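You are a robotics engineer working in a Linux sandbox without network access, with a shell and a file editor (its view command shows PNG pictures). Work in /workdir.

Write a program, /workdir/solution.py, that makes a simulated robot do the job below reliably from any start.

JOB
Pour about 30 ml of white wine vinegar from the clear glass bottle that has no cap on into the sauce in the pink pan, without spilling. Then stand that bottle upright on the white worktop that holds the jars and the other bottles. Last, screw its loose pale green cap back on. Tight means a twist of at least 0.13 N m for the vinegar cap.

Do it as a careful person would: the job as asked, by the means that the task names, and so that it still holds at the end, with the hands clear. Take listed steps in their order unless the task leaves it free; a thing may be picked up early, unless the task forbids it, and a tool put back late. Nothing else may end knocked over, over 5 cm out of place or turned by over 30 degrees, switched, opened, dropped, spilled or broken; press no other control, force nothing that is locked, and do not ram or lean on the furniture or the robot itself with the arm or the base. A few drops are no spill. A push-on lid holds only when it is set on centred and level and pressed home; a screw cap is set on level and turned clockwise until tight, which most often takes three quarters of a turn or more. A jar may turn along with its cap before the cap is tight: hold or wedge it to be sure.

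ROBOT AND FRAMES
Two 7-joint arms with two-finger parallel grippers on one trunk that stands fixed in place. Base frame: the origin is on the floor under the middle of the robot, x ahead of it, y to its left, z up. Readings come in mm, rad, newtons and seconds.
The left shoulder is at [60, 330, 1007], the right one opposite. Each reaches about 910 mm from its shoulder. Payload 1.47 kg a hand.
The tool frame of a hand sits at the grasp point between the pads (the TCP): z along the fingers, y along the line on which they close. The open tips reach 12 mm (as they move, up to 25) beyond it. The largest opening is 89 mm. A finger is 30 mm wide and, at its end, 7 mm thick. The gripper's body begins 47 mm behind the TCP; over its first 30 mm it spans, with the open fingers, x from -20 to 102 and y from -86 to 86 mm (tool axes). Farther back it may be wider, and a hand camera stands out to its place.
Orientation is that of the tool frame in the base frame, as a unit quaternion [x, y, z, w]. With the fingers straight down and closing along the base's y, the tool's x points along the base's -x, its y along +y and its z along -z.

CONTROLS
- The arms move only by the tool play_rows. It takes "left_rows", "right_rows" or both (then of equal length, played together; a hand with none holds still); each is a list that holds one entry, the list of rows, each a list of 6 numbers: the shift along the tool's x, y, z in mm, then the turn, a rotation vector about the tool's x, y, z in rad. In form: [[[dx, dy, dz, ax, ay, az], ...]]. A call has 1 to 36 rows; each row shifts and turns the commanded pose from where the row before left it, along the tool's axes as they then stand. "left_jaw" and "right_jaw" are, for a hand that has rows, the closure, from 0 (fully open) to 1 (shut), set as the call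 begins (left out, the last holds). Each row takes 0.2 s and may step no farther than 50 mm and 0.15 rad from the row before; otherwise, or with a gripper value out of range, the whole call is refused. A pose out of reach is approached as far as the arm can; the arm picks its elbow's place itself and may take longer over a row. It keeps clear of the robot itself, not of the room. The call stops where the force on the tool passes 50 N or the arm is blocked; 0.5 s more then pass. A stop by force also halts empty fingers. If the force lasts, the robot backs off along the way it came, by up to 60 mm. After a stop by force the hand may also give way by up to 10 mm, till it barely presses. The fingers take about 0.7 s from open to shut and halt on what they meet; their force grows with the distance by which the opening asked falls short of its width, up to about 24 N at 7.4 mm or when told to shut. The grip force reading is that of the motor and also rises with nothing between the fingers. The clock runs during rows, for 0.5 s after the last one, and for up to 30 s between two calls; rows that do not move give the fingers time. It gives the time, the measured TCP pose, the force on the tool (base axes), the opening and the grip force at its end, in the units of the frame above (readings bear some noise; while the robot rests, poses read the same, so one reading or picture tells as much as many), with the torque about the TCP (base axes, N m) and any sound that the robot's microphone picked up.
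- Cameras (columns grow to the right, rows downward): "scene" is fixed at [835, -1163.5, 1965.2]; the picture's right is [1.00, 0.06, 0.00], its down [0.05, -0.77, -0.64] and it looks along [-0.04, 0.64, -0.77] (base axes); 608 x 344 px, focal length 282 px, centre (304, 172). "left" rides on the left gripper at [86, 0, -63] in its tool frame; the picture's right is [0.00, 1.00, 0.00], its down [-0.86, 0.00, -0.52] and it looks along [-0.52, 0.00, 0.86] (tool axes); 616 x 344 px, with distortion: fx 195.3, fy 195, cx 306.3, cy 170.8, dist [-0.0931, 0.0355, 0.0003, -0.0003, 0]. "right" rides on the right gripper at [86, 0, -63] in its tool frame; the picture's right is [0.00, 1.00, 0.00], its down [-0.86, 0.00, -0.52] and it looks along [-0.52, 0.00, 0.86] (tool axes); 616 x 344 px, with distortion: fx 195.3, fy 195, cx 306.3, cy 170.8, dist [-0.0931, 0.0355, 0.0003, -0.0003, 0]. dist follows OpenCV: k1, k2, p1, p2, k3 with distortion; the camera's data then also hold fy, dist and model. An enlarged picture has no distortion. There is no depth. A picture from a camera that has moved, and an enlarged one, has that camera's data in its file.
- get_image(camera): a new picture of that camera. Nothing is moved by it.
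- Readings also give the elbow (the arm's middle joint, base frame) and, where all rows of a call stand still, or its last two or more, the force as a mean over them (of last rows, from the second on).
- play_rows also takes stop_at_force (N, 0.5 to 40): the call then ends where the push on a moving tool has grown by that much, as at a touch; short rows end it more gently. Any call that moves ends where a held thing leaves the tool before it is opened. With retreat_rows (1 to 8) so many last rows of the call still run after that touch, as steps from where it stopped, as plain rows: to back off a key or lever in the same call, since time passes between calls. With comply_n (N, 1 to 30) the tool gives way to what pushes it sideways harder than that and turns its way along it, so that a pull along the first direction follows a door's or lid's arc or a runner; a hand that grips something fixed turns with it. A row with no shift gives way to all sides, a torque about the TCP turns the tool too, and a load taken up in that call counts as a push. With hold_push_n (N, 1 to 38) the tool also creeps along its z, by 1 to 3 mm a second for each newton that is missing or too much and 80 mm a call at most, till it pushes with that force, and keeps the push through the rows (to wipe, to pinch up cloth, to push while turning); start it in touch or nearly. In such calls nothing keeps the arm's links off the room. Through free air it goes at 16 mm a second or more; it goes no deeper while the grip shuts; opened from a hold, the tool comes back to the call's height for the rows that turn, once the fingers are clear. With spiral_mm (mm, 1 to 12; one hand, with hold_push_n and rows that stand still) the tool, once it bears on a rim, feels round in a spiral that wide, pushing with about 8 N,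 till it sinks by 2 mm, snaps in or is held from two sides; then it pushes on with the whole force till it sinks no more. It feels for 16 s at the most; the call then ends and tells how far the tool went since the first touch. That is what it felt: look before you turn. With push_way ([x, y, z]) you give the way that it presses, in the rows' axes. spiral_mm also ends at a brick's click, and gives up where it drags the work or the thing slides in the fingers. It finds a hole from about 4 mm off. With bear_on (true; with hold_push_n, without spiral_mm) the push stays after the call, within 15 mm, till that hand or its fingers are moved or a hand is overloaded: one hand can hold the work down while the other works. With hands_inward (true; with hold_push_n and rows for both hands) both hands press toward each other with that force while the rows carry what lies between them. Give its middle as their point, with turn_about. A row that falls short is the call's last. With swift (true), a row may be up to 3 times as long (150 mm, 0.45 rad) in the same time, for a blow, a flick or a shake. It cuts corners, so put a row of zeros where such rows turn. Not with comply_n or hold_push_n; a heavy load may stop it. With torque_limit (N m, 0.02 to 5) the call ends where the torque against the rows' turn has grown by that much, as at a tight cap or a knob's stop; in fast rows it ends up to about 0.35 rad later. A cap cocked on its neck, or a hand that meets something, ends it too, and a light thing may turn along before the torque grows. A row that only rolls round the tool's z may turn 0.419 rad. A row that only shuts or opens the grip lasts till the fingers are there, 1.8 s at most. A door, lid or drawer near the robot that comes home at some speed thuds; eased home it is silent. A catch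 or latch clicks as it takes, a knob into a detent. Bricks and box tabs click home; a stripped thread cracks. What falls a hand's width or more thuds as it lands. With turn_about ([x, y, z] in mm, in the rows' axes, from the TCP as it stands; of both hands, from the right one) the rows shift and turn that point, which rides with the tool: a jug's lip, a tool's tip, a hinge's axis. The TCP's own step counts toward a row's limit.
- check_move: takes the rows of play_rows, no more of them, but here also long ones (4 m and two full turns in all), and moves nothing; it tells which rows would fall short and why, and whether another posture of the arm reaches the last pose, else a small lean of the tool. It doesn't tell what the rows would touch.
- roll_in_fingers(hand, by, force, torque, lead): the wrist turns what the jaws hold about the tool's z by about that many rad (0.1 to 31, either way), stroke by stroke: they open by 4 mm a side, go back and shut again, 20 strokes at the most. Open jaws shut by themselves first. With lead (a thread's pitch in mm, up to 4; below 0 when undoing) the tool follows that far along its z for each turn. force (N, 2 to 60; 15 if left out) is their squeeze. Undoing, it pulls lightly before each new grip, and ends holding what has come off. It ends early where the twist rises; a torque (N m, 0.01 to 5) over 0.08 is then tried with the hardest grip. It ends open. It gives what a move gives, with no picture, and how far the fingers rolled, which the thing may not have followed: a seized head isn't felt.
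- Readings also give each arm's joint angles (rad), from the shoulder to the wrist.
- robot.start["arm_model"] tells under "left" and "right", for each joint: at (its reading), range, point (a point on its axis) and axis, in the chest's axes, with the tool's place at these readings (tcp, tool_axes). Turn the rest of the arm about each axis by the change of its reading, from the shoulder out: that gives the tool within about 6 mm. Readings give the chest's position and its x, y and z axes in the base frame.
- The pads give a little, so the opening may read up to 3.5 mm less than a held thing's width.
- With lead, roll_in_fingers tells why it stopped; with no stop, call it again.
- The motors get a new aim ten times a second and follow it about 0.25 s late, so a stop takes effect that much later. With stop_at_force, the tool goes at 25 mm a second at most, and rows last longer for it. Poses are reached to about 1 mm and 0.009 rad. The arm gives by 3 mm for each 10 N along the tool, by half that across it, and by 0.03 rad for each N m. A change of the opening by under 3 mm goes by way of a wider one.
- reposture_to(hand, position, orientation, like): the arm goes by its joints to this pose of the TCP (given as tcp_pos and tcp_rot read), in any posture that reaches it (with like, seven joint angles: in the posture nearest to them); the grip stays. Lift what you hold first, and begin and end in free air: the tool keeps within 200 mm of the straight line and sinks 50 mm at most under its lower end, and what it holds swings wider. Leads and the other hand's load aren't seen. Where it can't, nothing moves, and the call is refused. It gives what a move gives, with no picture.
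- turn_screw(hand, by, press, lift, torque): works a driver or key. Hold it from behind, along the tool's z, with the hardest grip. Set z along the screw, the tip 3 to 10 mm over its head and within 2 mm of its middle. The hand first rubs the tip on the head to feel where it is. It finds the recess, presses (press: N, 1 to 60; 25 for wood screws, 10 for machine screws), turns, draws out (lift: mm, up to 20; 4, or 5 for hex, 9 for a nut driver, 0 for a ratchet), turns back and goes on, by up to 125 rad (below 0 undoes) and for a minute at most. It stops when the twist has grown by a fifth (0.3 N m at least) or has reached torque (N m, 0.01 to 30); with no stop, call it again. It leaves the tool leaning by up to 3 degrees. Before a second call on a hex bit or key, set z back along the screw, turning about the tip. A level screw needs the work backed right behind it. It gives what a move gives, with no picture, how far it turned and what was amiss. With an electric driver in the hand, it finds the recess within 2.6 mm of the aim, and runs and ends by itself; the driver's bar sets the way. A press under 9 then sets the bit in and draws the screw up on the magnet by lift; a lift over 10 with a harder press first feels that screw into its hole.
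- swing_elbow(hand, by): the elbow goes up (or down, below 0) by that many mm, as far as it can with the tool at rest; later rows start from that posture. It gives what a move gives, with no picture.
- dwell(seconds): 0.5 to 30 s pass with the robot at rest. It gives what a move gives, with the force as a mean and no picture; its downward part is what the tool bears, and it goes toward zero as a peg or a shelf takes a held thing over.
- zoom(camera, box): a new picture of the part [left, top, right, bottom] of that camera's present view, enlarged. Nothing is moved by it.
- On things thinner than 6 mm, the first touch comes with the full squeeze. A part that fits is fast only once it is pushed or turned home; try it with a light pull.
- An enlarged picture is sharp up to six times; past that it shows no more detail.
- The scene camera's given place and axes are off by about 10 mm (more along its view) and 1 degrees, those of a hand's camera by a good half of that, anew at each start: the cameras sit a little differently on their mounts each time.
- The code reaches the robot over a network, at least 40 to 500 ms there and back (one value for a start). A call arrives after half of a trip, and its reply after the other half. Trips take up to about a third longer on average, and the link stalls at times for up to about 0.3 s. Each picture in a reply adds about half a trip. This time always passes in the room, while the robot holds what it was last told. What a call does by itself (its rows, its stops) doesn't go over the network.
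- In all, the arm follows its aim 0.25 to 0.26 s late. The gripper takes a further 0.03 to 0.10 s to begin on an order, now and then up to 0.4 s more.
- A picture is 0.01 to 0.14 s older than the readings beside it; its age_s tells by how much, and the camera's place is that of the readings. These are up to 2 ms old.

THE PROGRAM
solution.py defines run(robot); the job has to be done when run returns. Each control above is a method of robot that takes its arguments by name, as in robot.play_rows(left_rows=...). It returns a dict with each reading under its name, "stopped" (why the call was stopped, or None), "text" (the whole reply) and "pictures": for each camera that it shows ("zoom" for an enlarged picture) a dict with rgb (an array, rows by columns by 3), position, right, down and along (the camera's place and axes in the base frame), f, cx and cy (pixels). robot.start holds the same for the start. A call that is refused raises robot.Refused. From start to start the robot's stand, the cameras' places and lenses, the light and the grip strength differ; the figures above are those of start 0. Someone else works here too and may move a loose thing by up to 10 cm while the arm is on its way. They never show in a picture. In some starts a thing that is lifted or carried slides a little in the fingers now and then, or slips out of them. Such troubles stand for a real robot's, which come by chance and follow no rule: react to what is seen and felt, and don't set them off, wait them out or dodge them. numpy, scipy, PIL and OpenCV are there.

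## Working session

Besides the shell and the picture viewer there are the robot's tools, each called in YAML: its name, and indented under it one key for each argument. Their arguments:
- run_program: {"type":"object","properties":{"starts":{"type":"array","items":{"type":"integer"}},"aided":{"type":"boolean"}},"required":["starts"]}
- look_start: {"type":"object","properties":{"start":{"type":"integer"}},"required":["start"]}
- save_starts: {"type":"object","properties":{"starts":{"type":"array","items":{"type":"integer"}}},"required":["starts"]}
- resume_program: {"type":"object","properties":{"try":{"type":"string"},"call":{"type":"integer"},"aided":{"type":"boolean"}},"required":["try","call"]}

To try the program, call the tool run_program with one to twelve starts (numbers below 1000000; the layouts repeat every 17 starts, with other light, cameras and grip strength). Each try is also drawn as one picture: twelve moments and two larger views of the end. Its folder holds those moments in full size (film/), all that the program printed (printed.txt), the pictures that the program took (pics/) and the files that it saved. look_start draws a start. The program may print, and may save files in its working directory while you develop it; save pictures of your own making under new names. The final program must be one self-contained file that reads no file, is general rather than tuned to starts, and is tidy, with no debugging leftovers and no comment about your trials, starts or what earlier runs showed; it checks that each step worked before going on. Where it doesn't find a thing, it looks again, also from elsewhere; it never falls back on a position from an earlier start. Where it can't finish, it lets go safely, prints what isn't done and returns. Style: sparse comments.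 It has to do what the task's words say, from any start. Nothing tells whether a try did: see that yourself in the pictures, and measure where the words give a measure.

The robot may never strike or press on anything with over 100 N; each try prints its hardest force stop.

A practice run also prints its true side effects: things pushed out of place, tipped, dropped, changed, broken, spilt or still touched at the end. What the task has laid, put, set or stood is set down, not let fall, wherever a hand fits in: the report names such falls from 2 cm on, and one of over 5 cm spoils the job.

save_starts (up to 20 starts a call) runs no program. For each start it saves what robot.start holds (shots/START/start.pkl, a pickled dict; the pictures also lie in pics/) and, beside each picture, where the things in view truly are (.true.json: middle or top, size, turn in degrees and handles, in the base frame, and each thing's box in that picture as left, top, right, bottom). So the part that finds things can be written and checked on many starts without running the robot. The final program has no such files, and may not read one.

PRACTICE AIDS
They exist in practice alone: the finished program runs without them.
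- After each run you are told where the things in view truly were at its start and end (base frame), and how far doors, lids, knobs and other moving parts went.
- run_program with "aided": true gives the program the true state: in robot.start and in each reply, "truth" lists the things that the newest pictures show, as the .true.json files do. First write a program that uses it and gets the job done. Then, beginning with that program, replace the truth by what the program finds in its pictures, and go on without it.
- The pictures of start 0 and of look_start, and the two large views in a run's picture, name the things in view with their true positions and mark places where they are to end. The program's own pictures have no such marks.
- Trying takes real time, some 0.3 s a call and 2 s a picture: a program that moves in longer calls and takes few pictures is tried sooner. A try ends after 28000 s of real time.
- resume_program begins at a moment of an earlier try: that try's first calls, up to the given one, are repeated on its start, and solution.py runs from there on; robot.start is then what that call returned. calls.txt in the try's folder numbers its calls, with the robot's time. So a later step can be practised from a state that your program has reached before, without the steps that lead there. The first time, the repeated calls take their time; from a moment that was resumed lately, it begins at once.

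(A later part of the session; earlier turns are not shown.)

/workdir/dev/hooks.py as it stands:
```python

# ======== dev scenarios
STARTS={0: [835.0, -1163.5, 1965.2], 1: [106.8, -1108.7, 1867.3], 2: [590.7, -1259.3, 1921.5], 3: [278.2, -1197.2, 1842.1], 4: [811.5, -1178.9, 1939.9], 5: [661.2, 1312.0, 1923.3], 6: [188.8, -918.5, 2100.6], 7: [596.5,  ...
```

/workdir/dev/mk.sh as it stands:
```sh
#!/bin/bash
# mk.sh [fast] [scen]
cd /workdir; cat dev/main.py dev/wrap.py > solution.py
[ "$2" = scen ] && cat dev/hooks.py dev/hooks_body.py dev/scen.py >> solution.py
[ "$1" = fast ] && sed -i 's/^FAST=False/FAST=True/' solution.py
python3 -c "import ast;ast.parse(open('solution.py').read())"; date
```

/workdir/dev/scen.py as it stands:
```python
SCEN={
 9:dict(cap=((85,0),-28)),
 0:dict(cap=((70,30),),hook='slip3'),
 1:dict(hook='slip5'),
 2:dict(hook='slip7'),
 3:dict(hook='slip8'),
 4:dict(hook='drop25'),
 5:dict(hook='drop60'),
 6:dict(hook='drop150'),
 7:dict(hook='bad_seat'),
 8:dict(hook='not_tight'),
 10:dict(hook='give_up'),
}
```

View /workdir/pics/m.png

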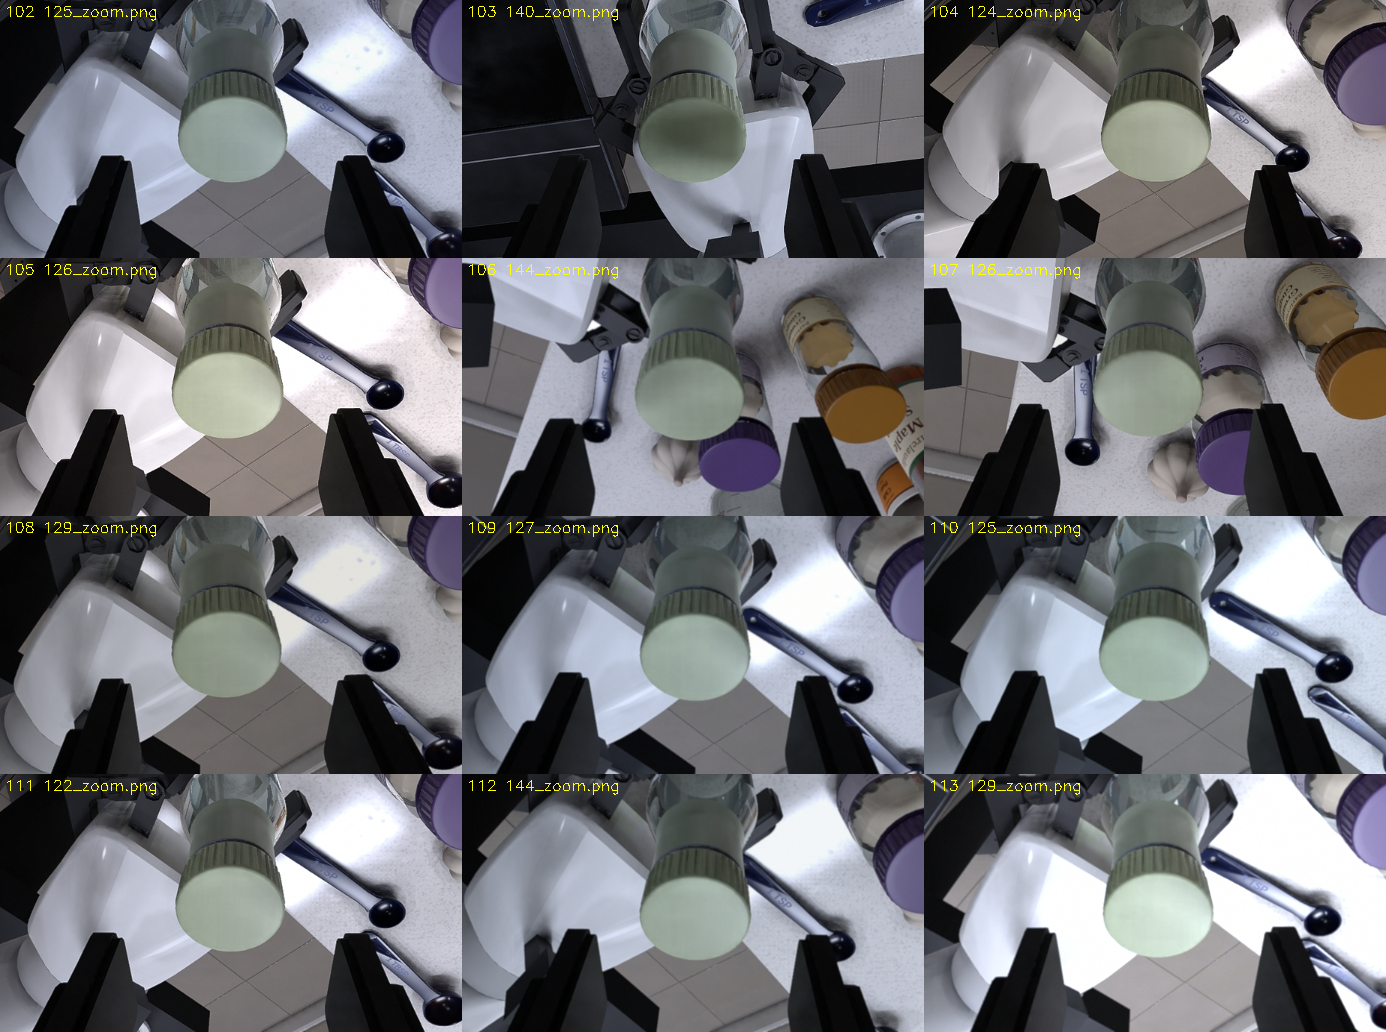

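```bash
cd /workdir; rm -f pics/m.png; for s in 103 106 112; do echo "== $s"; sed -n '24,38p' runs/018_start$s/calls.txt | tr '\n' ';'; echo; done
python3 - <<'E'
import glob,cv2,numpy as np
ims=[]
for s in (103,106,112):
    fs=sorted(glob.glob(f'runs/018_start{s}/pics/*zoom.png'))
    for f in fs[11:15]:
        im=cv2.resize(cv2.imread(f),(400,223)); cv2.putText(im,str(s)+' '+f.split('/')[-1],(4,16),0,.5,(0,255,255),1); ims.append(im)
cv2.imwrite('pics/m.png',np.vstack([np.hstack(ims[i:i+4]) for i in range(0,12,4)]))
E
cp solution.py dev/final_018.py; dev/mk.sh fast scen
```

```text
== 103
24 57.2 s zoom;25 60.3 s play_rows;26 61.2 s play_rows;27 61.4 s zoom;28 65.0 s play_rows;29 67.3 s play_rows;30 68.2 s play_rows;31 70.3 s play_rows;32 71.8 s play_rows;33 73.7 s play_rows;34 73.9 s zoom;35 77.9 s play_rows;36 78.1 s zoom;37 80.7 s play_rows;38 80.9 s zoom;
== 106
24 56.8 s zoom;25 59.8 s play_rows;26 60.2 s zoom;27 63.9 s play_rows;28 66.2 s play_rows;29 66.5 s zoom;30 69.0 s play_rows;31 69.3 s zoom;32 77.2 s play_rows;33 78.6 s play_rows;34 80.5 s play_rows;35 80.8 s zoom;36 83.1 s play_rows;37 84.3 s play_rows;38 84.6 s zoom;
== 112
24 52.9 s zoom;25 56.0 s play_rows;26 56.8 s play_rows;27 57.0 s zoom;28 60.3 s play_rows;29 62.6 s play_rows;30 62.8 s zoom;31 65.2 s play_rows;32 65.4 s zoom;33 72.6 s play_rows;34 73.9 s play_rows;35 75.8 s play_rows;36 75.9 s zoom;37 78.7 s play_rows;38 78.9 s zoom;
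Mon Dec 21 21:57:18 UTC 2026
```

View /workdir/pics/m.png

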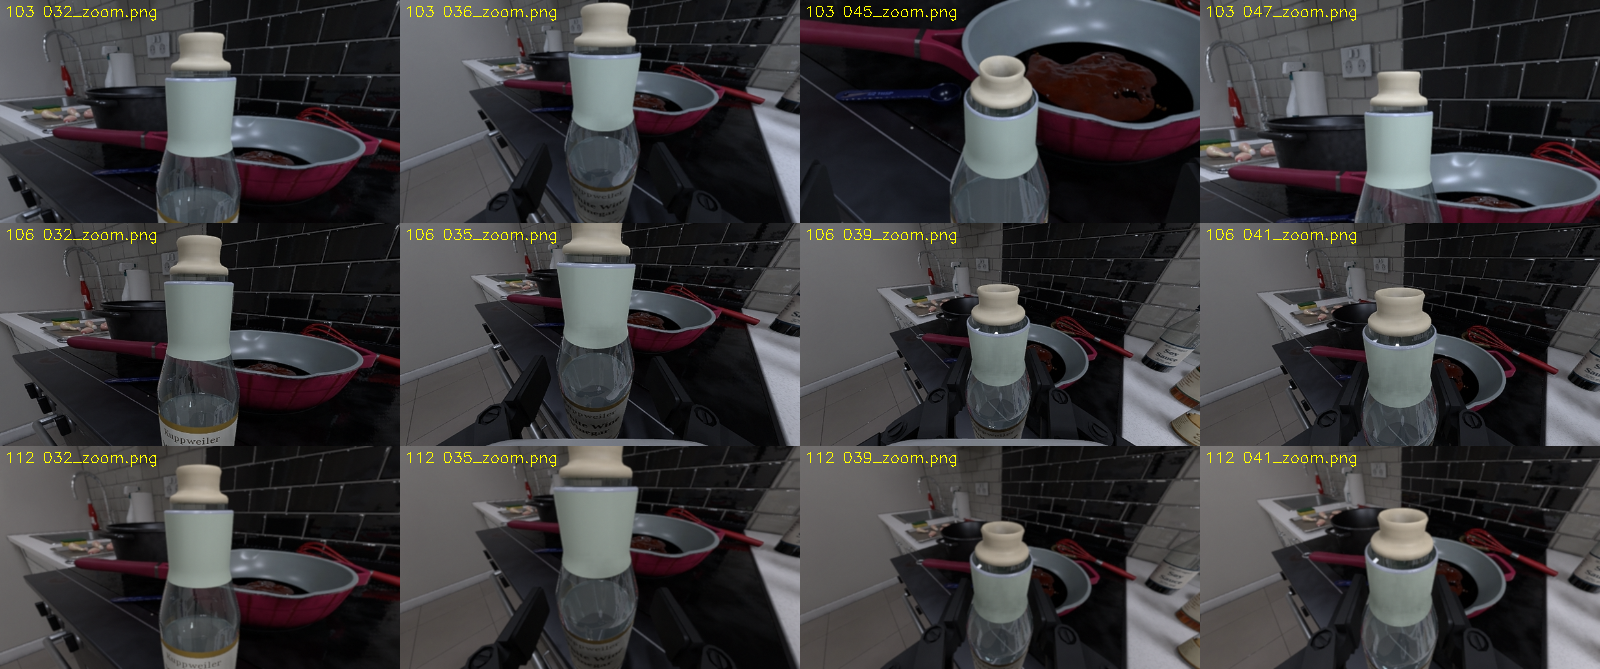

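run_program:
  starts: [1,2,3]
  aided: true

```text
start 1: the program ran to its end; ended at 311 s after 141 calls; force stops 0; side effects: none; picture: runs/019_start1/film.png
truly, at the start (base frame, mm): vinegar bottle middle [392.0, 172.0, 998.0], turned -59.0 degrees; saute pan middle [567.0, 318.0, 950.0], turned -139.0 degrees; second worktop top [788.0, -433.0, 910.0], turned -90.0 degrees; vinegar cap middle [530.0, -50.0, 918.0], turned -90.0 degrees; ground ginger lid middle [660.0, -75.0, 1016.0], turned -82.0 degrees; garlic powder lid middle [630.0, -155.0, 1002.0], turned -102.0 degrees; garlic powder jar middle [630.0, -155.0, 958.0], turned -102.0 degrees; teaspoon measure middle [534.0, -209.0, 913.0], turned -78.0 degrees; ground ginger jar middle [660.0, -75.0, 965.0], turned -82.0 degrees; front right burner knob middle [371.0, 90.0, 838.0], turned to 0.0 degrees (shut 0.0, open 160.0); maple syrup cap middle [775.0, -100.0, 1088.0], turned -80.0 degrees; garlic bulb middle [630.0, -255.0, 936.0], turned -90.0 degrees; measuring spoon middle [481.0, 389.0, 918.0], turned -55.0 degrees; rear right burner knob middle [371.0, 195.0, 838.0], turned to 0.0 degrees (shut 0.0, open 160.0); tablespoon measure middle [520.0, -348.0, 914.0], turned -85.0 degrees; maple syrup bottle middle [775.0, -100.0, 1001.0], turned -80.0 degrees
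truly, at the end (base frame, mm): vinegar bottle middle [554.0, -64.0, 993.0], turned -101.0 degrees; saute pan middle [567.0, 318.0, 950.0], turned -139.0 degrees; second worktop top [788.0, -433.0, 910.0], turned -90.0 degrees; vinegar cap middle [554.0, -64.0, 1071.0], turned -100.0 degrees; teaspoon measure middle [534.0, -209.0, 913.0], turned -78.0 degrees; garlic powder lid middle [630.0, -155.0, 1002.0], turned -102.0 degrees; garlic powder jar middle [630.0, -155.0, 958.0], turned -102.0 degrees; ground ginger jar middle [660.0, -75.0, 965.0], turned -82.0 degrees; ground ginger lid middle [660.0, -75.0, 1016.0], turned -82.0 degrees; front right burner knob middle [371.0, 90.0, 838.0], turned to 0.0 degrees (shut 0.0, open 160.0); garlic bulb middle [630.0, -255.0, 936.0], turned -90.0 degrees; tablespoon measure middle [520.0, -348.0, 914.0], turned -85.0 degrees; rear right burner knob middle [371.0, 195.0, 838.0], turned to 0.0 degrees (shut 0.0, open 160.0); maple syrup bottle middle [775.0, -100.0, 1001.0], turned -80.0 degrees; maple syrup cap middle [775.0, -100.0, 1088.0], turned -80.0 degrees; second top drawer middle [726.0, -218.0, 788.0], slid to 0.0 (shut 0.0, open 475.0)
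truly, parts that move: front right burner knob turns from 0 (shut) to 160 (open) degrees: 0 at the start, 0 to 0 on the way, 0 at the end; rear right burner knob turns from 0 (shut) to 160 (open) degrees: 0 at the start, 0 to 0 on the way, 0 at the end; oven knob turns from 0 (shut) to 240 (open) degrees: 0 at the start, 0 to 0 on the way, 0 at the end; second top drawer slides from 0 (shut) to 475 (open) mm: 0 at the start, 0 to 0 on the way, 0 at the end
SCENARIO {'hook': 'slip5'}
Setback: the bottle has slipped
Setback: the bottle has slipped
Poured about 28 ml.
Done.

start 2: the program ran to its end; ended at 317 s after 121 calls; force stops 0; side effects: none; picture: runs/019_start2/film.png
truly, at the start (base frame, mm): vinegar bottle middle [442.0, 122.0, 998.0], turned -59.0 degrees; saute pan middle [617.0, 267.0, 950.0], turned -139.0 degrees; second worktop top [838.0, -483.0, 910.0], turned -90.0 degrees; vinegar cap middle [580.0, -100.0, 918.0], turned -90.0 degrees; garlic powder lid middle [680.0, -205.0, 1002.0], turned -102.0 degrees; teaspoon measure middle [584.0, -259.0, 913.0], turned -78.0 degrees; ground ginger lid middle [710.0, -125.0, 1016.0], turned -82.0 degrees; garlic powder jar middle [680.0, -205.0, 958.0], turned -102.0 degrees; front right burner knob middle [421.0, 40.0, 838.0], turned to 0.0 degrees (shut 0.0, open 160.0); ground ginger jar middle [710.0, -125.0, 965.0], turned -82.0 degrees; measuring spoon middle [531.0, 339.0, 918.0], turned -55.0 degrees; tablespoon measure middle [570.0, -398.0, 914.0], turned -85.0 degrees; garlic bulb middle [680.0, -305.0, 936.0], turned -90.0 degrees
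truly, at the end (base frame, mm): vinegar bottle middle [606.0, -117.0, 993.0], turned -101.0 degrees; saute pan middle [617.0, 267.0, 950.0], turned -139.0 degrees; second worktop top [838.0, -483.0, 910.0], turned -90.0 degrees; vinegar cap middle [606.0, -117.0, 1071.0], turned -82.0 degrees; teaspoon measure middle [584.0, -259.0, 913.0], turned -78.0 degrees; garlic powder lid middle [680.0, -205.0, 1002.0], turned -102.0 degrees; garlic powder jar middle [680.0, -205.0, 958.0], turned -102.0 degrees; ground ginger jar middle [710.0, -125.0, 965.0], turned -82.0 degrees; ground ginger lid middle [710.0, -125.0, 1016.0], turned -82.0 degrees; front right burner knob middle [421.0, 40.0, 838.0], turned to 0.0 degrees (shut 0.0, open 160.0); garlic bulb middle [680.0, -305.0, 936.0], turned -90.0 degrees; tablespoon measure middle [570.0, -398.0, 914.0], turned -85.0 degrees; maple syrup bottle middle [825.0, -150.0, 1001.0], turned -80.0 degrees; rear right burner knob middle [421.0, 145.0, 838.0], turned to 0.0 degrees (shut 0.0, open 160.0); maple syrup cap middle [825.0, -150.0, 1088.0], turned -80.0 degrees; second top drawer middle [776.0, -268.0, 788.0], slid to 0.0 (shut 0.0, open 475.0)
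truly, parts that move: front right burner knob turns from 0 (shut) to 160 (open) degrees: 0 at the start, 0 to 0 on the way, 0 at the end; rear right burner knob turns from 0 (shut) to 160 (open) degrees: 0 at the start, 0 to 0 on the way, 0 at the end; oven knob turns from 0 (shut) to 240 (open) degrees: 0 at the start, 0 to 0 on the way, 0 at the end; second top drawer slides from 0 (shut) to 475 (open) mm: 0 at the start, 0 to 0 on the way, 0 at the end
SCENARIO {'hook': 'slip7'}
Poured about 27 ml.
Setback: the bottle has slipped
Done.

start 3: the program ran to its end; ended at 257 s after 103 calls; force stops 0; side effects: none; picture: runs/019_start3/film.png
truly, at the start (base frame, mm): vinegar bottle middle [442.0, 172.0, 998.0], turned -59.0 degrees; saute pan middle [617.0, 318.0, 950.0], turned -139.0 degrees; second worktop top [838.0, -433.0, 910.0], turned -90.0 degrees; rear right burner knob middle [421.0, 195.0, 838.0], turned to 0.0 degrees (shut 0.0, open 160.0); measuring spoon middle [531.0, 389.0, 918.0], turned -55.0 degrees; front right burner knob middle [421.0, 90.0, 838.0], turned to 0.0 degrees (shut 0.0, open 160.0); vinegar cap middle [580.0, -50.0, 918.0], turned -90.0 degrees; garlic powder lid middle [680.0, -155.0, 1002.0], turned -102.0 degrees; teaspoon measure middle [584.0, -209.0, 913.0], turned -78.0 degrees
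truly, at the end (base frame, mm): vinegar bottle middle [586.0, -78.0, 993.0], turned -101.0 degrees; saute pan middle [617.0, 318.0, 950.0], turned -139.0 degrees; second worktop top [838.0, -433.0, 910.0], turned -90.0 degrees; vinegar cap middle [586.0, -78.0, 1071.0], turned -90.0 degrees; teaspoon measure middle [584.0, -209.0, 913.0], turned -78.0 degrees; garlic powder jar middle [680.0, -155.0, 958.0], turned -102.0 degrees; garlic powder lid middle [680.0, -155.0, 1002.0], turned -102.0 degrees; ground ginger jar middle [710.0, -75.0, 965.0], turned -82.0 degrees; ground ginger lid middle [710.0, -75.0, 1016.0], turned -82.0 degrees; front right burner knob middle [421.0, 90.0, 838.0], turned to 0.0 degrees (shut 0.0, open 160.0); garlic bulb middle [680.0, -255.0, 936.0], turned -90.0 degrees; tablespoon measure middle [570.0, -348.0, 914.0], turned -85.0 degrees; rear right burner knob middle [421.0, 195.0, 838.0], turned to 0.0 degrees (shut 0.0, open 160.0); maple syrup bottle middle [825.0, -100.0, 1001.0], turned -80.0 degrees; maple syrup cap middle [825.0, -100.0, 1088.0], turned -80.0 degrees; second top drawer middle [776.0, -218.0, 788.0], slid to 0.0 (shut 0.0, open 475.0)
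truly, parts that move: rear right burner knob turns from 0 (shut) to 160 (open) degrees: 0 at the start, 0 to 0 on the way, 0 at the end; front right burner knob turns from 0 (shut) to 160 (open) degrees: 0 at the start, 0 to 0 on the way, 0 at the end; oven knob turns from 0 (shut) to 240 (open) degrees: 0 at the start, 0 to 0 on the way, 0 at the end; second top drawer slides from 0 (shut) to 475 (open) mm: 0 at the start, 0 to 0 on the way, 0 at the end
SCENARIO {'hook': 'slip8'}
Poured about 28 ml.
Setback: the bottle has slipped
Done.
```

```bash
cd /workdir; cp dev/main.py solution.py; md5sum solution.py dev/final_018.py; grep -n -i -E 'open\(|pickle|truth|np\.load|imread|imwrite|FAST\b|start [0-9]|trial' solution.py
```

```text
9e2a389bad31e9bfa7fb158f7d9fa5fa  solution.py
9e2a389bad31e9bfa7fb158f7d9fa5fa  dev/final_018.py
```

run_program:
  starts: [114,115,116,117,118,5100,5101,70006,70010,900005,900006,900007]

```text
start 114: the program ran to its end; ended at 387 s after 106 calls; force stops 0; side effects: none; picture: runs/020_start114/film.png
truly, at the start (base frame, mm): vinegar bottle middle [442.0, 122.0, 998.0], turned -59.0 degrees; saute pan middle [617.0, 267.0, 950.0], turned -139.0 degrees; second worktop top [838.0, -483.0, 910.0], turned -90.0 degrees; vinegar cap middle [580.0, -100.0, 918.0], turned -90.0 degrees; garlic powder lid middle [680.0, -205.0, 1002.0], turned -102.0 degrees; ground ginger lid middle [710.0, -125.0, 1016.0], turned -82.0 degrees; front right burner knob middle [421.0, 40.0, 838.0], turned to 0.0 degrees (shut 0.0, open 160.0); teaspoon measure middle [584.0, -259.0, 913.0], turned -78.0 degrees; garlic powder jar middle [680.0, -205.0, 958.0], turned -102.0 degrees; ground ginger jar middle [710.0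, -125.0, 965.0], turned -82.0 degrees; rear right burner knob middle [421.0, 145.0, 838.0], turned to 0.0 degrees (shut 0.0, open 160.0)
truly, at the end (base frame, mm): vinegar bottle middle [605.0, -115.0, 993.0], turned -100.0 degrees; saute pan middle [617.0, 267.0, 950.0], turned -139.0 degrees; second worktop top [838.0, -483.0, 910.0], turned -90.0 degrees; vinegar cap middle [605.0, -115.0, 1071.0], turned -89.0 degrees; teaspoon measure middle [584.0, -259.0, 913.0], turned -78.0 degrees; garlic powder lid middle [680.0, -205.0, 1002.0], turned -102.0 degrees; garlic powder jar middle [680.0, -205.0, 958.0], turned -102.0 degrees; ground ginger jar middle [710.0, -125.0, 965.0], turned -82.0 degrees; ground ginger lid middle [710.0, -125.0, 1016.0], turned -82.0 degrees; front right burner knob middle [421.0, 40.0, 838.0], turned to 0.0 degrees (shut 0.0, open 160.0); garlic bulb middle [680.0, -305.0, 936.0], turned -90.0 degrees; tablespoon measure middle [570.0, -398.0, 914.0], turned -85.0 degrees; maple syrup bottle middle [825.0, -150.0, 1001.0], turned -80.0 degrees; rear right burner knob middle [421.0, 145.0, 838.0], turned to 0.0 degrees (shut 0.0, open 160.0); maple syrup cap middle [825.0, -150.0, 1088.0], turned -80.0 degrees; second top drawer middle [776.0, -268.0, 788.0], slid to 0.0 (shut 0.0, open 475.0)
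truly, parts that move: front right burner knob turns from 0 (shut) to 160 (open) degrees: 0 at the start, 0 to 0 on the way, 0 at the end; rear right burner knob turns from 0 (shut) to 160 (open) degrees: 0 at the start, 0 to 0 on the way, 0 at the end; oven knob turns from 0 (shut) to 240 (open) degrees: 0 at the start, 0 to 0 on the way, 0 at the end; second top drawer slides from 0 (shut) to 475 (open) mm: 0 at the start, 0 to 0 on the way, 0 at the end
Poured about 27 ml.
Done.

start 115: the program ran to its end; ended at 373 s after 104 calls; force stops 0; side effects: none; picture: runs/020_start115/film.png
truly, at the start (base frame, mm): vinegar bottle middle [442.0, 122.0, 998.0], turned -59.0 degrees; saute pan middle [617.0, 268.0, 950.0], turned -139.0 degrees; second worktop top [838.0, -483.0, 910.0], turned -90.0 degrees; vinegar cap middle [580.0, -100.0, 918.0], turned -90.0 degrees
truly, at the end (base frame, mm): vinegar bottle middle [603.0, -118.0, 993.0], turned -100.0 degrees; saute pan middle [617.0, 268.0, 950.0], turned -139.0 degrees; second worktop top [838.0, -483.0, 910.0], turned -90.0 degrees; vinegar cap middle [603.0, -118.0, 1071.0], turned -95.0 degrees; teaspoon measure middle [584.0, -259.0, 913.0], turned -78.0 degrees; garlic powder jar middle [680.0, -205.0, 958.0], turned -102.0 degrees; garlic powder lid middle [680.0, -205.0, 1002.0], turned -102.0 degrees; ground ginger jar middle [710.0, -125.0, 965.0], turned -82.0 degrees; ground ginger lid middle [710.0, -125.0, 1016.0], turned -82.0 degrees; front right burner knob middle [421.0, 40.0, 838.0], turned to 0.0 degrees (shut 0.0, open 160.0); garlic bulb middle [680.0, -305.0, 936.0], turned -90.0 degrees; tablespoon measure middle [570.0, -398.0, 914.0], turned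 -85.0 degrees; rear right burner knob middle [421.0, 145.0, 838.0], turned to 0.0 degrees (shut 0.0, open 160.0); maple syrup bottle middle [825.0, -150.0, 1001.0], turned -80.0 degrees; maple syrup cap middle [825.0, -150.0, 1088.0], turned -80.0 degrees; second top drawer middle [776.0, -268.0, 788.0], slid to 0.0 (shut 0.0, open 475.0)
truly, parts that move: front right burner knob turns from 0 (shut) to 160 (open) degrees: 0 at the start, 0 to 0 on the way, 0 at the end; rear right burner knob turns from 0 (shut) to 160 (open) degrees: 0 at the start, 0 to 0 on the way, 0 at the end; oven knob turns from 0 (shut) to 240 (open) degrees: 0 at the start, 0 to 0 on the way, 0 at the end; second top drawer slides from 0 (shut) to 475 (open) mm: 0 at the start, 0 to 0 on the way, 0 at the end
Poured about 29 ml.
Done.

start 116: the program ran to its end; ended at 362 s after 108 calls; force stops 0; side effects: none; picture: runs/020_start116/film.png
truly, at the start (base frame, mm): vinegar bottle middle [442.0, 122.0, 998.0], turned -59.0 degrees; saute pan middle [617.0, 268.0, 950.0], turned -139.0 degrees; second worktop top [838.0, -483.0, 910.0], turned -90.0 degrees; vinegar cap middle [580.0, -100.0, 918.0], turned -90.0 degrees
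truly, at the end (base frame, mm): vinegar bottle middle [601.0, -119.0, 993.0], turned -100.0 degrees; saute pan middle [617.0, 268.0, 950.0], turned -139.0 degrees; second worktop top [838.0, -483.0, 910.0], turned -90.0 degrees; vinegar cap middle [601.0, -119.0, 1071.0], turned -95.0 degrees; teaspoon measure middle [584.0, -259.0, 913.0], turned -78.0 degrees; garlic powder lid middle [680.0, -205.0, 1002.0], turned -102.0 degrees; garlic powder jar middle [680.0, -205.0, 958.0], turned -102.0 degrees; ground ginger jar middle [710.0, -125.0, 965.0], turned -82.0 degrees; ground ginger lid middle [710.0, -125.0, 1016.0], turned -82.0 degrees; front right burner knob middle [421.0, 40.0, 838.0], turned to 0.0 degrees (shut 0.0, open 160.0); garlic bulb middle [680.0, -305.0, 936.0], turned -90.0 degrees; tablespoon measure middle [570.0, -398.0, 914.0], turned -85.0 degrees; maple syrup bottle middle [825.0, -150.0, 1001.0], turned -80.0 degrees; rear right burner knob middle [421.0, 145.0, 838.0], turned to 0.0 degrees (shut 0.0, open 160.0); maple syrup cap middle [825.0, -150.0, 1088.0], turned -80.0 degrees; second top drawer middle [776.0, -268.0, 788.0], slid to 0.0 (shut 0.0, open 475.0)
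truly, parts that move: front right burner knob turns from 0 (shut) to 160 (open) degrees: 0 at the start, 0 to 0 on the way, 0 at the end; rear right burner knob turns from 0 (shut) to 160 (open) degrees: 0 at the start, 0 to 0 on the way, 0 at the end; oven knob turns from 0 (shut) to 240 (open) degrees: 0 at the start, 0 to 0 on the way, 0 at the end; second top drawer slides from 0 (shut) to 475 (open) mm: 0 at the start, 0 to 0 on the way, 0 at the end
Poured about 28 ml.
Done.

start 117: the program ran to its end; ended at 415 s after 110 calls; force stops 0; side effects: none; picture: runs/020_start117/film.png
truly, at the start (base frame, mm): vinegar bottle middle [442.0, 122.0, 998.0], turned -59.0 degrees; saute pan middle [617.0, 267.0, 950.0], turned -139.0 degrees; second worktop top [838.0, -483.0, 910.0], turned -90.0 degrees; measuring spoon middle [531.0, 339.0, 918.0], turned -55.0 degrees; rear right burner knob middle [421.0, 145.0, 838.0], turned to 0.0 degrees (shut 0.0, open 160.0); front right burner knob middle [421.0, 40.0, 838.0], turned to 0.0 degrees (shut 0.0, open 160.0); vinegar cap middle [580.0, -100.0, 918.0], turned -90.0 degrees
truly, at the end (base frame, mm): vinegar bottle middle [596.0, -119.0, 993.0], turned -100.0 degrees; saute pan middle [617.0, 267.0, 950.0], turned -139.0 degrees; second worktop top [838.0, -483.0, 910.0], turned -90.0 degrees; vinegar cap middle [596.0, -119.0, 1071.0], turned -97.0 degrees; teaspoon measure middle [584.0, -259.0, 913.0], turned -78.0 degrees; garlic powder jar middle [680.0, -205.0, 958.0], turned -102.0 degrees; garlic powder lid middle [680.0, -205.0, 1002.0], turned -102.0 degrees; ground ginger jar middle [710.0, -125.0, 965.0], turned -82.0 degrees; ground ginger lid middle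 [710.0, -125.0, 1016.0], turned -82.0 degrees; front right burner knob middle [421.0, 40.0, 838.0], turned to 0.0 degrees (shut 0.0, open 160.0); garlic bulb middle [680.0, -305.0, 936.0], turned -90.0 degrees; tablespoon measure middle [570.0, -398.0, 914.0], turned -85.0 degrees; rear right burner knob middle [421.0, 145.0, 838.0], turned to 0.0 degrees (shut 0.0, open 160.0); maple syrup bottle middle [825.0, -150.0, 1001.0], turned -80.0 degrees; maple syrup cap middle [825.0, -150.0, 1088.0], turned -80.0 degrees; second top drawer middle [776.0, -268.0, 788.0], slid to 0.0 (shut 0.0, open 475.0)
truly, parts that move: rear right burner knob turns from 0 (shut) to 160 (open) degrees: 0 at the start, 0 to 0 on the way, 0 at the end; front right burner knob turns from 0 (shut) to 160 (open) degrees: 0 at the start, 0 to 0 on the way, 0 at the end; oven knob turns from 0 (shut) to 240 (open) degrees: 0 at the start, 0 to 0 on the way, 0 at the end; second top drawer slides from 0 (shut) to 475 (open) mm: 0 at the start, 0 to 0 on the way, 0 at the end
Poured about 30 ml.
Done.

start 118: the program ran to its end; ended at 387 s after 104 calls; force stops 0; side effects: none; picture: runs/020_start118/film.png
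truly, at the start (base frame, mm): vinegar bottle middle [442.0, 122.0, 998.0], turned -59.0 degrees; saute pan middle [617.0, 267.0, 950.0], turned -139.0 degrees; second worktop top [838.0, -483.0, 910.0], turned -90.0 degrees; measuring spoon middle [531.0, 339.0, 918.0], turned -55.0 degrees; vinegar cap middle [580.0, -100.0, 918.0], turned -90.0 degrees; rear right burner knob middle [421.0, 145.0, 838.0], turned to 0.0 degrees (shut 0.0, open 160.0); front right burner knob middle [421.0, 40.0, 838.0], turned to 0.0 degrees (shut 0.0, open 160.0)
truly, at the end (base frame, mm): vinegar bottle middle [603.0, -116.0, 993.0], turned -101.0 degrees; saute pan middle [617.0, 267.0, 950.0], turned -139.0 degrees; second worktop top [838.0, -483.0, 910.0], turned -90.0 degrees; vinegar cap middle [603.0, -116.0, 1071.0], turned -82.0 degrees; teaspoon measure middle [584.0, -259.0, 913.0], turned -78.0 degrees; garlic powder jar middle [680.0, -205.0, 958.0], turned -102.0 degrees; garlic powder lid middle [680.0, -205.0, 1002.0], turned -102.0 degrees; ground ginger jar middle [710.0, -125.0, 965.0], turned -82.0 degrees; ground ginger lid middle [710.0, -125.0, 1016.0], turned -82.0 degrees; front right burner knob middle [421.0, 40.0, 838.0], turned to 0.0 degrees (shut 0.0, open 160.0); garlic bulb middle [680.0, -305.0, 936.0], turned -90.0 degrees; tablespoon measure middle [570.0, -398.0, 914.0], turned -85.0 degrees; rear right burner knob middle [421.0, 145.0, 838.0], turned to 0.0 degrees (shut 0.0, open 160.0); maple syrup bottle middle [825.0, -150.0, 1001.0], turned -80.0 degrees; maple syrup cap middle [825.0, -150.0, 1088.0], turned -80.0 degrees; second top drawer middle [776.0, -268.0, 788.0], slid to 0.0 (shut 0.0, open 475.0)
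truly, parts that move: rear right burner knob turns from 0 (shut) to 160 (open) degrees: 0 at the start, 0 to 0 on the way, 0 at the end; front right burner knob turns from 0 (shut) to 160 (open) degrees: 0 at the start, 0 to 0 on the way, 0 at the end; oven knob turns from 0 (shut) to 240 (open) degrees: 0 at the start, 0 to 0 on the way, 0 at the end; second top drawer slides from 0 (shut) to 475 (open) mm: 0 at the start, 0 to 0 on the way, 0 at the end
Poured about 29 ml.
Done.

start 5100: the program ran to its end; ended at 357 s after 102 calls; force stops 0; side effects: none; picture: runs/020_start5100/film.png
truly, at the start (base frame, mm): vinegar bottle middle [442.0, 172.0, 998.0], turned -59.0 degrees; saute pan middle [617.0, 317.0, 950.0], turned -139.0 degrees; second worktop top [838.0, -433.0, 910.0], turned -90.0 degrees; vinegar cap middle [580.0, -50.0, 918.0], turned -90.0 degrees
truly, at the end (base frame, mm): vinegar bottle middle [588.0, -82.0, 993.0], turned -100.0 degrees; saute pan middle [617.0, 317.0, 950.0], turned -139.0 degrees; second worktop top [838.0, -433.0, 910.0], turned -90.0 degrees; vinegar cap middle [588.0, -82.0, 1071.0], turned -90.0 degrees; teaspoon measure middle [584.0, -209.0, 913.0], turned -78.0 degrees; garlic powder lid middle [680.0, -155.0, 1002.0], turned -102.0 degrees; garlic powder jar middle [680.0, -155.0, 958.0], turned -102.0 degrees; ground ginger jar middle [710.0, -75.0, 965.0], turned -82.0 degrees; ground ginger lid middle [710.0, -75.0, 1016.0], turned -82.0 degrees; front right burner knob middle [421.0, 90.0, 838.0], turned to 0.0 degrees (shut 0.0, open 160.0); garlic bulb middle [680.0, -255.0, 936.0], turned -90.0 degrees; tablespoon measure middle [570.0, -348.0, 914.0], turned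 -85.0 degrees; rear right burner knob middle [421.0, 195.0, 838.0], turned to 0.0 degrees (shut 0.0, open 160.0); maple syrup bottle middle [825.0, -100.0, 1001.0], turned -80.0 degrees; maple syrup cap middle [825.0, -100.0, 1088.0], turned -80.0 degrees; second top drawer middle [776.0, -218.0, 788.0], slid to 0.0 (shut 0.0, open 475.0)
truly, parts that move: rear right burner knob turns from 0 (shut) to 160 (open) degrees: 0 at the start, 0 to 0 on the way, 0 at the end; front right burner knob turns from 0 (shut) to 160 (open) degrees: 0 at the start, 0 to 0 on the way, 0 at the end; oven knob turns from 0 (shut) to 240 (open) degrees: 0 at the start, 0 to 0 on the way, 0 at the end; second top drawer slides from 0 (shut) to 475 (open) mm: 0 at the start, 0 to 0 on the way, 0 at the end
Poured about 27 ml.
Done.

start 5101: the program ran to its end; ended at 368 s after 105 calls; force stops 0; side effects: none; picture: runs/020_start5101/film.png
truly, at the start (base frame, mm): vinegar bottle middle [392.0, 172.0, 998.0], turned -59.0 degrees; saute pan middle [567.0, 318.0, 950.0], turned -139.0 degrees; second worktop top [788.0, -433.0, 910.0], turned -90.0 degrees; vinegar cap middle [530.0, -50.0, 918.0], turned -90.0 degrees; garlic powder lid middle [630.0, -155.0, 1002.0], turned -102.0 degrees; ground ginger lid middle [660.0, -75.0, 1016.0], turned -82.0 degrees; teaspoon measure middle [534.0, -209.0, 913.0], turned -78.0 degrees
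truly, at the end (base frame, mm): vinegar bottle middle [550.0, -62.0, 993.0], turned -100.0 degrees; saute pan middle [567.0, 318.0, 950.0], turned -139.0 degrees; second worktop top [788.0, -433.0, 910.0], turned -90.0 degrees; vinegar cap middle [550.0, -62.0, 1071.0], turned -93.0 degrees; teaspoon measure middle [534.0, -209.0, 913.0], turned -78.0 degrees; garlic powder lid middle [630.0, -155.0, 1002.0], turned -102.0 degrees; garlic powder jar middle [630.0, -155.0, 958.0], turned -102.0 degrees; ground ginger jar middle [660.0, -75.0, 965.0], turned -82.0 degrees; ground ginger lid middle [660.0, -75.0, 1016.0], turned -82.0 degrees; front right burner knob middle [371.0, 90.0, 838.0], turned to 0.0 degrees (shut 0.0, open 160.0); garlic bulb middle [630.0, -255.0, 936.0], turned -90.0 degrees; tablespoon measure middle [520.0, -348.0, 914.0], turned -85.0 degrees; rear right burner knob middle [371.0, 195.0, 838.0], turned to 0.0 degrees (shut 0.0, open 160.0); maple syrup bottle middle [775.0, -100.0, 1001.0], turned -80.0 degrees; maple syrup cap middle [775.0, -100.0, 1088.0], turned -80.0 degrees; second top drawer middle [726.0, -218.0, 788.0], slid to 0.0 (shut 0.0, open 475.0)
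truly, parts that move: rear right burner knob turns from 0 (shut) to 160 (open) degrees: 0 at the start, 0 to 0 on the way, 0 at the end; front right burner knob turns from 0 (shut) to 160 (open) degrees: 0 at the start, 0 to 0 on the way, 0 at the end; oven knob turns from 0 (shut) to 240 (open) degrees: 0 at the start, 0 to 0 on the way, 0 at the end; second top drawer slides from 0 (shut) to 475 (open) mm: 0 at the start, 0 to 0 on the way, 0 at the end
Poured about 29 ml.
Done.

start 70006: the program ran to its end; ended at 363 s after 104 calls; force stops 0; side effects: none; picture: runs/020_start70006/film.png
truly, at the start (base frame, mm): vinegar bottle middle [442.0, 172.0, 998.0], turned -59.0 degrees; saute pan middle [617.0, 318.0, 950.0], turned -139.0 degrees; second worktop top [838.0, -433.0, 910.0], turned -90.0 degrees; vinegar cap middle [580.0, -50.0, 918.0], turned -90.0 degrees
truly, at the end (base frame, mm): vinegar bottle middle [586.0, -81.0, 993.0], turned -101.0 degrees; saute pan middle [617.0, 318.0, 950.0], turned -139.0 degrees; second worktop top [838.0, -433.0, 910.0], turned -90.0 degrees; vinegar cap middle [586.0, -81.0, 1071.0], turned -77.0 degrees; teaspoon measure middle [584.0, -209.0, 913.0], turned -78.0 degrees; garlic powder jar middle [680.0, -155.0, 958.0], turned -102.0 degrees; garlic powder lid middle [680.0, -155.0, 1002.0], turned -102.0 degrees; ground ginger jar middle [710.0, -75.0, 965.0], turned -82.0 degrees; ground ginger lid middle [710.0, -75.0, 1016.0], turned -82.0 degrees; front right burner knob middle [421.0, 90.0, 838.0], turned to 0.0 degrees (shut 0.0, open 160.0); garlic bulb middle [680.0, -255.0, 936.0], turned -90.0 degrees; tablespoon measure middle [570.0, -348.0, 914.0], turned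 -85.0 degrees; rear right burner knob middle [421.0, 195.0, 838.0], turned to 0.0 degrees (shut 0.0, open 160.0); maple syrup bottle middle [825.0, -100.0, 1001.0], turned -80.0 degrees; maple syrup cap middle [825.0, -100.0, 1088.0], turned -80.0 degrees; second top drawer middle [776.0, -218.0, 788.0], slid to 0.0 (shut 0.0, open 475.0)
truly, parts that move: rear right burner knob turns from 0 (shut) to 160 (open) degrees: 0 at the start, 0 to 0 on the way, 0 at the end; front right burner knob turns from 0 (shut) to 160 (open) degrees: 0 at the start, 0 to 0 on the way, 0 at the end; oven knob turns from 0 (shut) to 240 (open) degrees: 0 at the start, 0 to 0 on the way, 0 at the end; second top drawer slides from 0 (shut) to 475 (open) mm: 0 at the start, 0 to 0 on the way, 0 at the end
Poured about 30 ml.
Done.

start 70010: the program ran to its end; ended at 372 s after 103 calls; force stops 0; side effects: none; picture: runs/020_start70010/film.png
truly, at the start (base frame, mm): vinegar bottle middle [392.0, 172.0, 998.0], turned -59.0 degrees; saute pan middle [567.0, 318.0, 950.0], turned -139.0 degrees; second worktop top [788.0, -433.0, 910.0], turned -90.0 degrees; vinegar cap middle [530.0, -50.0, 918.0], turned -90.0 degrees; garlic powder lid middle [630.0, -155.0, 1002.0], turned -102.0 degrees; ground ginger lid middle [660.0, -75.0, 1016.0], turned -82.0 degrees; front right burner knob middle [371.0, 90.0, 838.0], turned to 0.0 degrees (shut 0.0, open 160.0); teaspoon measure middle [534.0, -209.0, 913.0], turned -78.0 degrees; garlic powder jar middle [630.0, -155.0, 958.0], turned -102.0 degrees; ground ginger jar middle [660.0, -75.0, 965.0], turned -82.0 degrees
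truly, at the end (base frame, mm): vinegar bottle middle [554.0, -61.0, 993.0], turned -101.0 degrees; saute pan middle [567.0, 318.0, 950.0], turned -139.0 degrees; second worktop top [788.0, -433.0, 910.0], turned -90.0 degrees; vinegar cap middle [554.0, -61.0, 1071.0], turned -100.0 degrees; teaspoon measure middle [534.0, -209.0, 913.0], turned -78.0 degrees; garlic powder jar middle [630.0, -155.0, 958.0], turned -102.0 degrees; garlic powder lid middle [630.0, -155.0, 1002.0], turned -102.0 degrees; ground ginger jar middle [660.0, -75.0, 965.0], turned -82.0 degrees; ground ginger lid middle [660.0, -75.0, 1016.0], turned -82.0 degrees; front right burner knob middle [371.0, 90.0, 838.0], turned to 0.0 degrees (shut 0.0, open 160.0); garlic bulb middle [630.0, -255.0, 936.0], turned -90.0 degrees; tablespoon measure middle [520.0, -348.0, 914.0], turned -85.0 degrees; rear right burner knob middle [371.0, 195.0, 838.0], turned to 0.0 degrees (shut 0.0, open 160.0); maple syrup bottle middle [775.0, -100.0, 1001.0], turned -80.0 degrees; maple syrup cap middle [775.0, -100.0, 1088.0], turned -80.0 degrees; second top drawer middle [726.0, -218.0, 788.0], slid to 0.0 (shut 0.0, open 475.0)
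truly, parts that move: front right burner knob turns from 0 (shut) to 160 (open) degrees: 0 at the start, 0 to 0 on the way, 0 at the end; rear right burner knob turns from 0 (shut) to 160 (open) degrees: 0 at the start, 0 to 0 on the way, 0 at the end; oven knob turns from 0 (shut) to 240 (open) degrees: 0 at the start, 0 to 0 on the way, 0 at the end; second top drawer slides from 0 (shut) to 475 (open) mm: 0 at the start, 0 to 0 on the way, 0 at the end
Poured about 30 ml.
Done.

start 900005: the program ran to its end; ended at 383 s after 104 calls; force stops 0; side effects: none; picture: runs/020_start900005/film.png
truly, at the start (base frame, mm): vinegar bottle middle [442.0, 122.0, 998.0], turned -59.0 degrees; saute pan middle [617.0, 268.0, 950.0], turned -139.0 degrees; second worktop top [838.0, -483.0, 910.0], turned -90.0 degrees; vinegar cap middle [580.0, -100.0, 918.0], turned -90.0 degrees
truly, at the end (base frame, mm): vinegar bottle middle [606.0, -116.0, 993.0], turned -100.0 degrees; saute pan middle [617.0, 268.0, 950.0], turned -139.0 degrees; second worktop top [838.0, -483.0, 910.0], turned -90.0 degrees; vinegar cap middle [606.0, -116.0, 1071.0], turned -89.0 degrees; teaspoon measure middle [584.0, -259.0, 913.0], turned -78.0 degrees; garlic powder lid middle [680.0, -205.0, 1002.0], turned -102.0 degrees; garlic powder jar middle [680.0, -205.0, 958.0], turned -102.0 degrees; ground ginger jar middle [710.0, -125.0, 965.0], turned -82.0 degrees; ground ginger lid middle [710.0, -125.0, 1016.0], turned -82.0 degrees; front right burner knob middle [421.0, 40.0, 838.0], turned to 0.0 degrees (shut 0.0, open 160.0); garlic bulb middle [680.0, -305.0, 936.0], turned -90.0 degrees; tablespoon measure middle [570.0, -398.0, 914.0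], turned -85.0 degrees; maple syrup bottle middle [825.0, -150.0, 1001.0], turned -80.0 degrees; rear right burner knob middle [421.0, 145.0, 838.0], turned to 0.0 degrees (shut 0.0, open 160.0); maple syrup cap middle [825.0, -150.0, 1088.0], turned -80.0 degrees; second top drawer middle [776.0, -268.0, 788.0], slid to 0.0 (shut 0.0, open 475.0)
truly, parts that move: front right burner knob turns from 0 (shut) to 160 (open) degrees: 0 at the start, 0 to 0 on the way, 0 at the end; rear right burner knob turns from 0 (shut) to 160 (open) degrees: 0 at the start, 0 to 0 on the way, 0 at the end; oven knob turns from 0 (shut) to 240 (open) degrees: 0 at the start, 0 to 0 on the way, 0 at the end; second top drawer slides from 0 (shut) to 475 (open) mm: 0 at the start, 0 to 0 on the way, 0 at the end
Poured about 28 ml.
Done.

start 900006: the program ran to its end; ended at 380 s after 109 calls; force stops 0; side effects: none; picture: runs/020_start900006/film.png
truly, at the start (base frame, mm): vinegar bottle middle [442.0, 172.0, 998.0], turned -59.0 degrees; saute pan middle [617.0, 318.0, 950.0], turned -139.0 degrees; second worktop top [838.0, -433.0, 910.0], turned -90.0 degrees; vinegar cap middle [580.0, -50.0, 918.0], turned -90.0 degrees; garlic powder lid middle [680.0, -155.0, 1002.0], turned -102.0 degrees; ground ginger lid middle [710.0, -75.0, 1016.0], turned -82.0 degrees; teaspoon measure middle [584.0, -209.0, 913.0], turned -78.0 degrees; front right burner knob middle [421.0, 90.0, 838.0], turned to 0.0 degrees (shut 0.0, open 160.0); garlic powder jar middle [680.0, -155.0, 958.0], turned -102.0 degrees; ground ginger jar middle [710.0, -75.0, 965.0], turned -82.0 degrees; rear right burner knob middle [421.0, 195.0, 838.0], turned to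 0.0 degrees (shut 0.0, open 160.0); garlic bulb middle [680.0, -255.0, 936.0], turned -90.0 degrees
truly, at the end (base frame, mm): vinegar bottle middle [587.0, -81.0, 993.0], turned -100.0 degrees; saute pan middle [617.0, 318.0, 950.0], turned -139.0 degrees; second worktop top [838.0, -433.0, 910.0], turned -90.0 degrees; vinegar cap middle [587.0, -81.0, 1071.0], turned -90.0 degrees; teaspoon measure middle [584.0, -209.0, 913.0], turned -78.0 degrees; garlic powder jar middle [680.0, -155.0, 958.0], turned -102.0 degrees; garlic powder lid middle [680.0, -155.0, 1002.0], turned -102.0 degrees; ground ginger jar middle [710.0, -75.0, 965.0], turned -82.0 degrees; ground ginger lid middle [710.0, -75.0, 1016.0], turned -82.0 degrees; front right burner knob middle [421.0, 90.0, 838.0], turned to 0.0 degrees (shut 0.0, open 160.0); garlic bulb middle [680.0, -255.0, 936.0], turned -90.0 degrees; tablespoon measure middle [570.0, -348.0, 914.0], turned -85.0 degrees; rear right burner knob middle [421.0, 195.0, 838.0], turned to 0.0 degrees (shut 0.0, open 160.0); maple syrup bottle middle [825.0, -100.0, 1001.0], turned -80.0 degrees; maple syrup cap middle [825.0, -100.0, 1088.0], turned -80.0 degrees; second top drawer middle [776.0, -218.0, 788.0], slid to 0.0 (shut 0.0, open 475.0)
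truly, parts that move: front right burner knob turns from 0 (shut) to 160 (open) degrees: 0 at the start, 0 to 0 on the way, 0 at the end; rear right burner knob turns from 0 (shut) to 160 (open) degrees: 0 at the start, 0 to 0 on the way, 0 at the end; oven knob turns from 0 (shut) to 240 (open) degrees: 0 at the start, 0 to 0 on the way, 0 at the end; second top drawer slides from 0 (shut) to 475 (open) mm: 0 at the start, 0 to 0 on the way, 0 at the end
Poured about 28 ml.
Done.

start 900007: the program ran to its end; ended at 368 s after 105 calls; force stops 0; side effects: none; picture: runs/020_start900007/film.png
truly, at the start (base frame, mm): vinegar bottle middle [392.0, 172.0, 998.0], turned -59.0 degrees; saute pan middle [567.0, 317.0, 950.0], turned -139.0 degrees; second worktop top [788.0, -433.0, 910.0], turned -90.0 degrees; vinegar cap middle [530.0, -50.0, 918.0], turned -90.0 degrees; garlic powder lid middle [630.0, -155.0, 1002.0], turned -102.0 degrees; ground ginger lid middle [660.0, -75.0, 1016.0], turned -82.0 degrees; teaspoon measure middle [534.0, -209.0, 913.0], turned -78.0 degrees; garlic powder jar middle [630.0, -155.0, 958.0], turned -102.0 degrees; ground ginger jar middle [660.0, -75.0, 965.0], turned -82.0 degrees; front right burner knob middle [371.0, 90.0, 838.0], turned to 0.0 degrees (shut 0.0, open 160.0); maple syrup cap middle [775.0, -100.0, 1088.0], turned -80.0 degrees; garlic bulb middle [630.0, -255.0, 936.0], turned -90.0 degrees; tablespoon measure middle [520.0, -348.0, 914.0], turned -85.0 degrees
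truly, at the end (base frame, mm): vinegar bottle middle [551.0, -59.0, 993.0], turned -101.0 degrees; saute pan middle [567.0, 317.0, 950.0], turned -139.0 degrees; second worktop top [788.0, -433.0, 910.0], turned -90.0 degrees; vinegar cap middle [551.0, -59.0, 1071.0], turned -102.0 degrees; teaspoon measure middle [534.0, -209.0, 913.0], turned -78.0 degrees; garlic powder jar middle [630.0, -155.0, 958.0], turned -102.0 degrees; garlic powder lid middle [630.0, -155.0, 1002.0], turned -102.0 degrees; ground ginger jar middle [660.0, -75.0, 965.0], turned -82.0 degrees; ground ginger lid middle [660.0, -75.0, 1016.0], turned -82.0 degrees; front right burner knob middle [371.0, 90.0, 838.0], turned to 0.0 degrees (shut 0.0, open 160.0); garlic bulb middle [630.0, -255.0, 936.0], turned -90.0 degrees; tablespoon measure middle [520.0, -348.0, 914.0], turned -85.0 degrees; rear right burner knob middle [371.0, 195.0, 838.0], turned to 0.0 degrees (shut 0.0, open 160.0); maple syrup bottle middle [775.0, -100.0, 1001.0], turned -80.0 degrees; maple syrup cap middle [775.0, -100.0, 1088.0], turned -80.0 degrees; second top drawer middle [726.0, -218.0, 788.0], slid to 0.0 (shut 0.0, open 475.0)
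truly, parts that move: front right burner knob turns from 0 (shut) to 160 (open) degrees: 0 at the start, 0 to 0 on the way, 0 at the end; rear right burner knob turns from 0 (shut) to 160 (open) degrees: 0 at the start, 0 to 0 on the way, 0 at the end; oven knob turns from 0 (shut) to 240 (open) degrees: 0 at the start, 0 to 0 on the way, 0 at the end; second top drawer slides from 0 (shut) to 475 (open) mm: 0 at the start, 0 to 0 on the way, 0 at the end
Poured about 31 ml.
Done.
```

```bash
cd /workdir; rm -f pics/m.png; md5sum solution.py runs/020_start900007/solution.py; python3 - <<'E'
import glob,cv2,numpy as np
ims=[]
for d in sorted(glob.glob('runs/020_start*')):
    f=sorted(glob.glob(d+'/pics/*.png'))[-1]
    im=cv2.resize(cv2.imread(f),(400,223)); cv2.putText(im,d.split('start')[-1],(4,16),0,.55,(0,255,255),1); ims.append(im)
cv2.imwrite('pics/m.png',np.vstack([np.hstack(ims[i:i+4]) for i in range(0,12,4)]))
E
cat runs/018_*/printed.txt runs/020_*/printed.txt | sort | uniq -c
```

```text
9e2a389bad31e9bfa7fb158f7d9fa5fa  solution.py
9e2a389bad31e9bfa7fb158f7d9fa5fa  runs/020_start900007/solution.py
     24 Done.
      5 Poured about 27 ml.
      5 Poured about 28 ml.
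      7 Poured about 29 ml.
      5 Poured about 30 ml.
      1 Poured about 31 ml.
      1 Poured about 33 ml.
      3 Setback: the bottle has slipped
```

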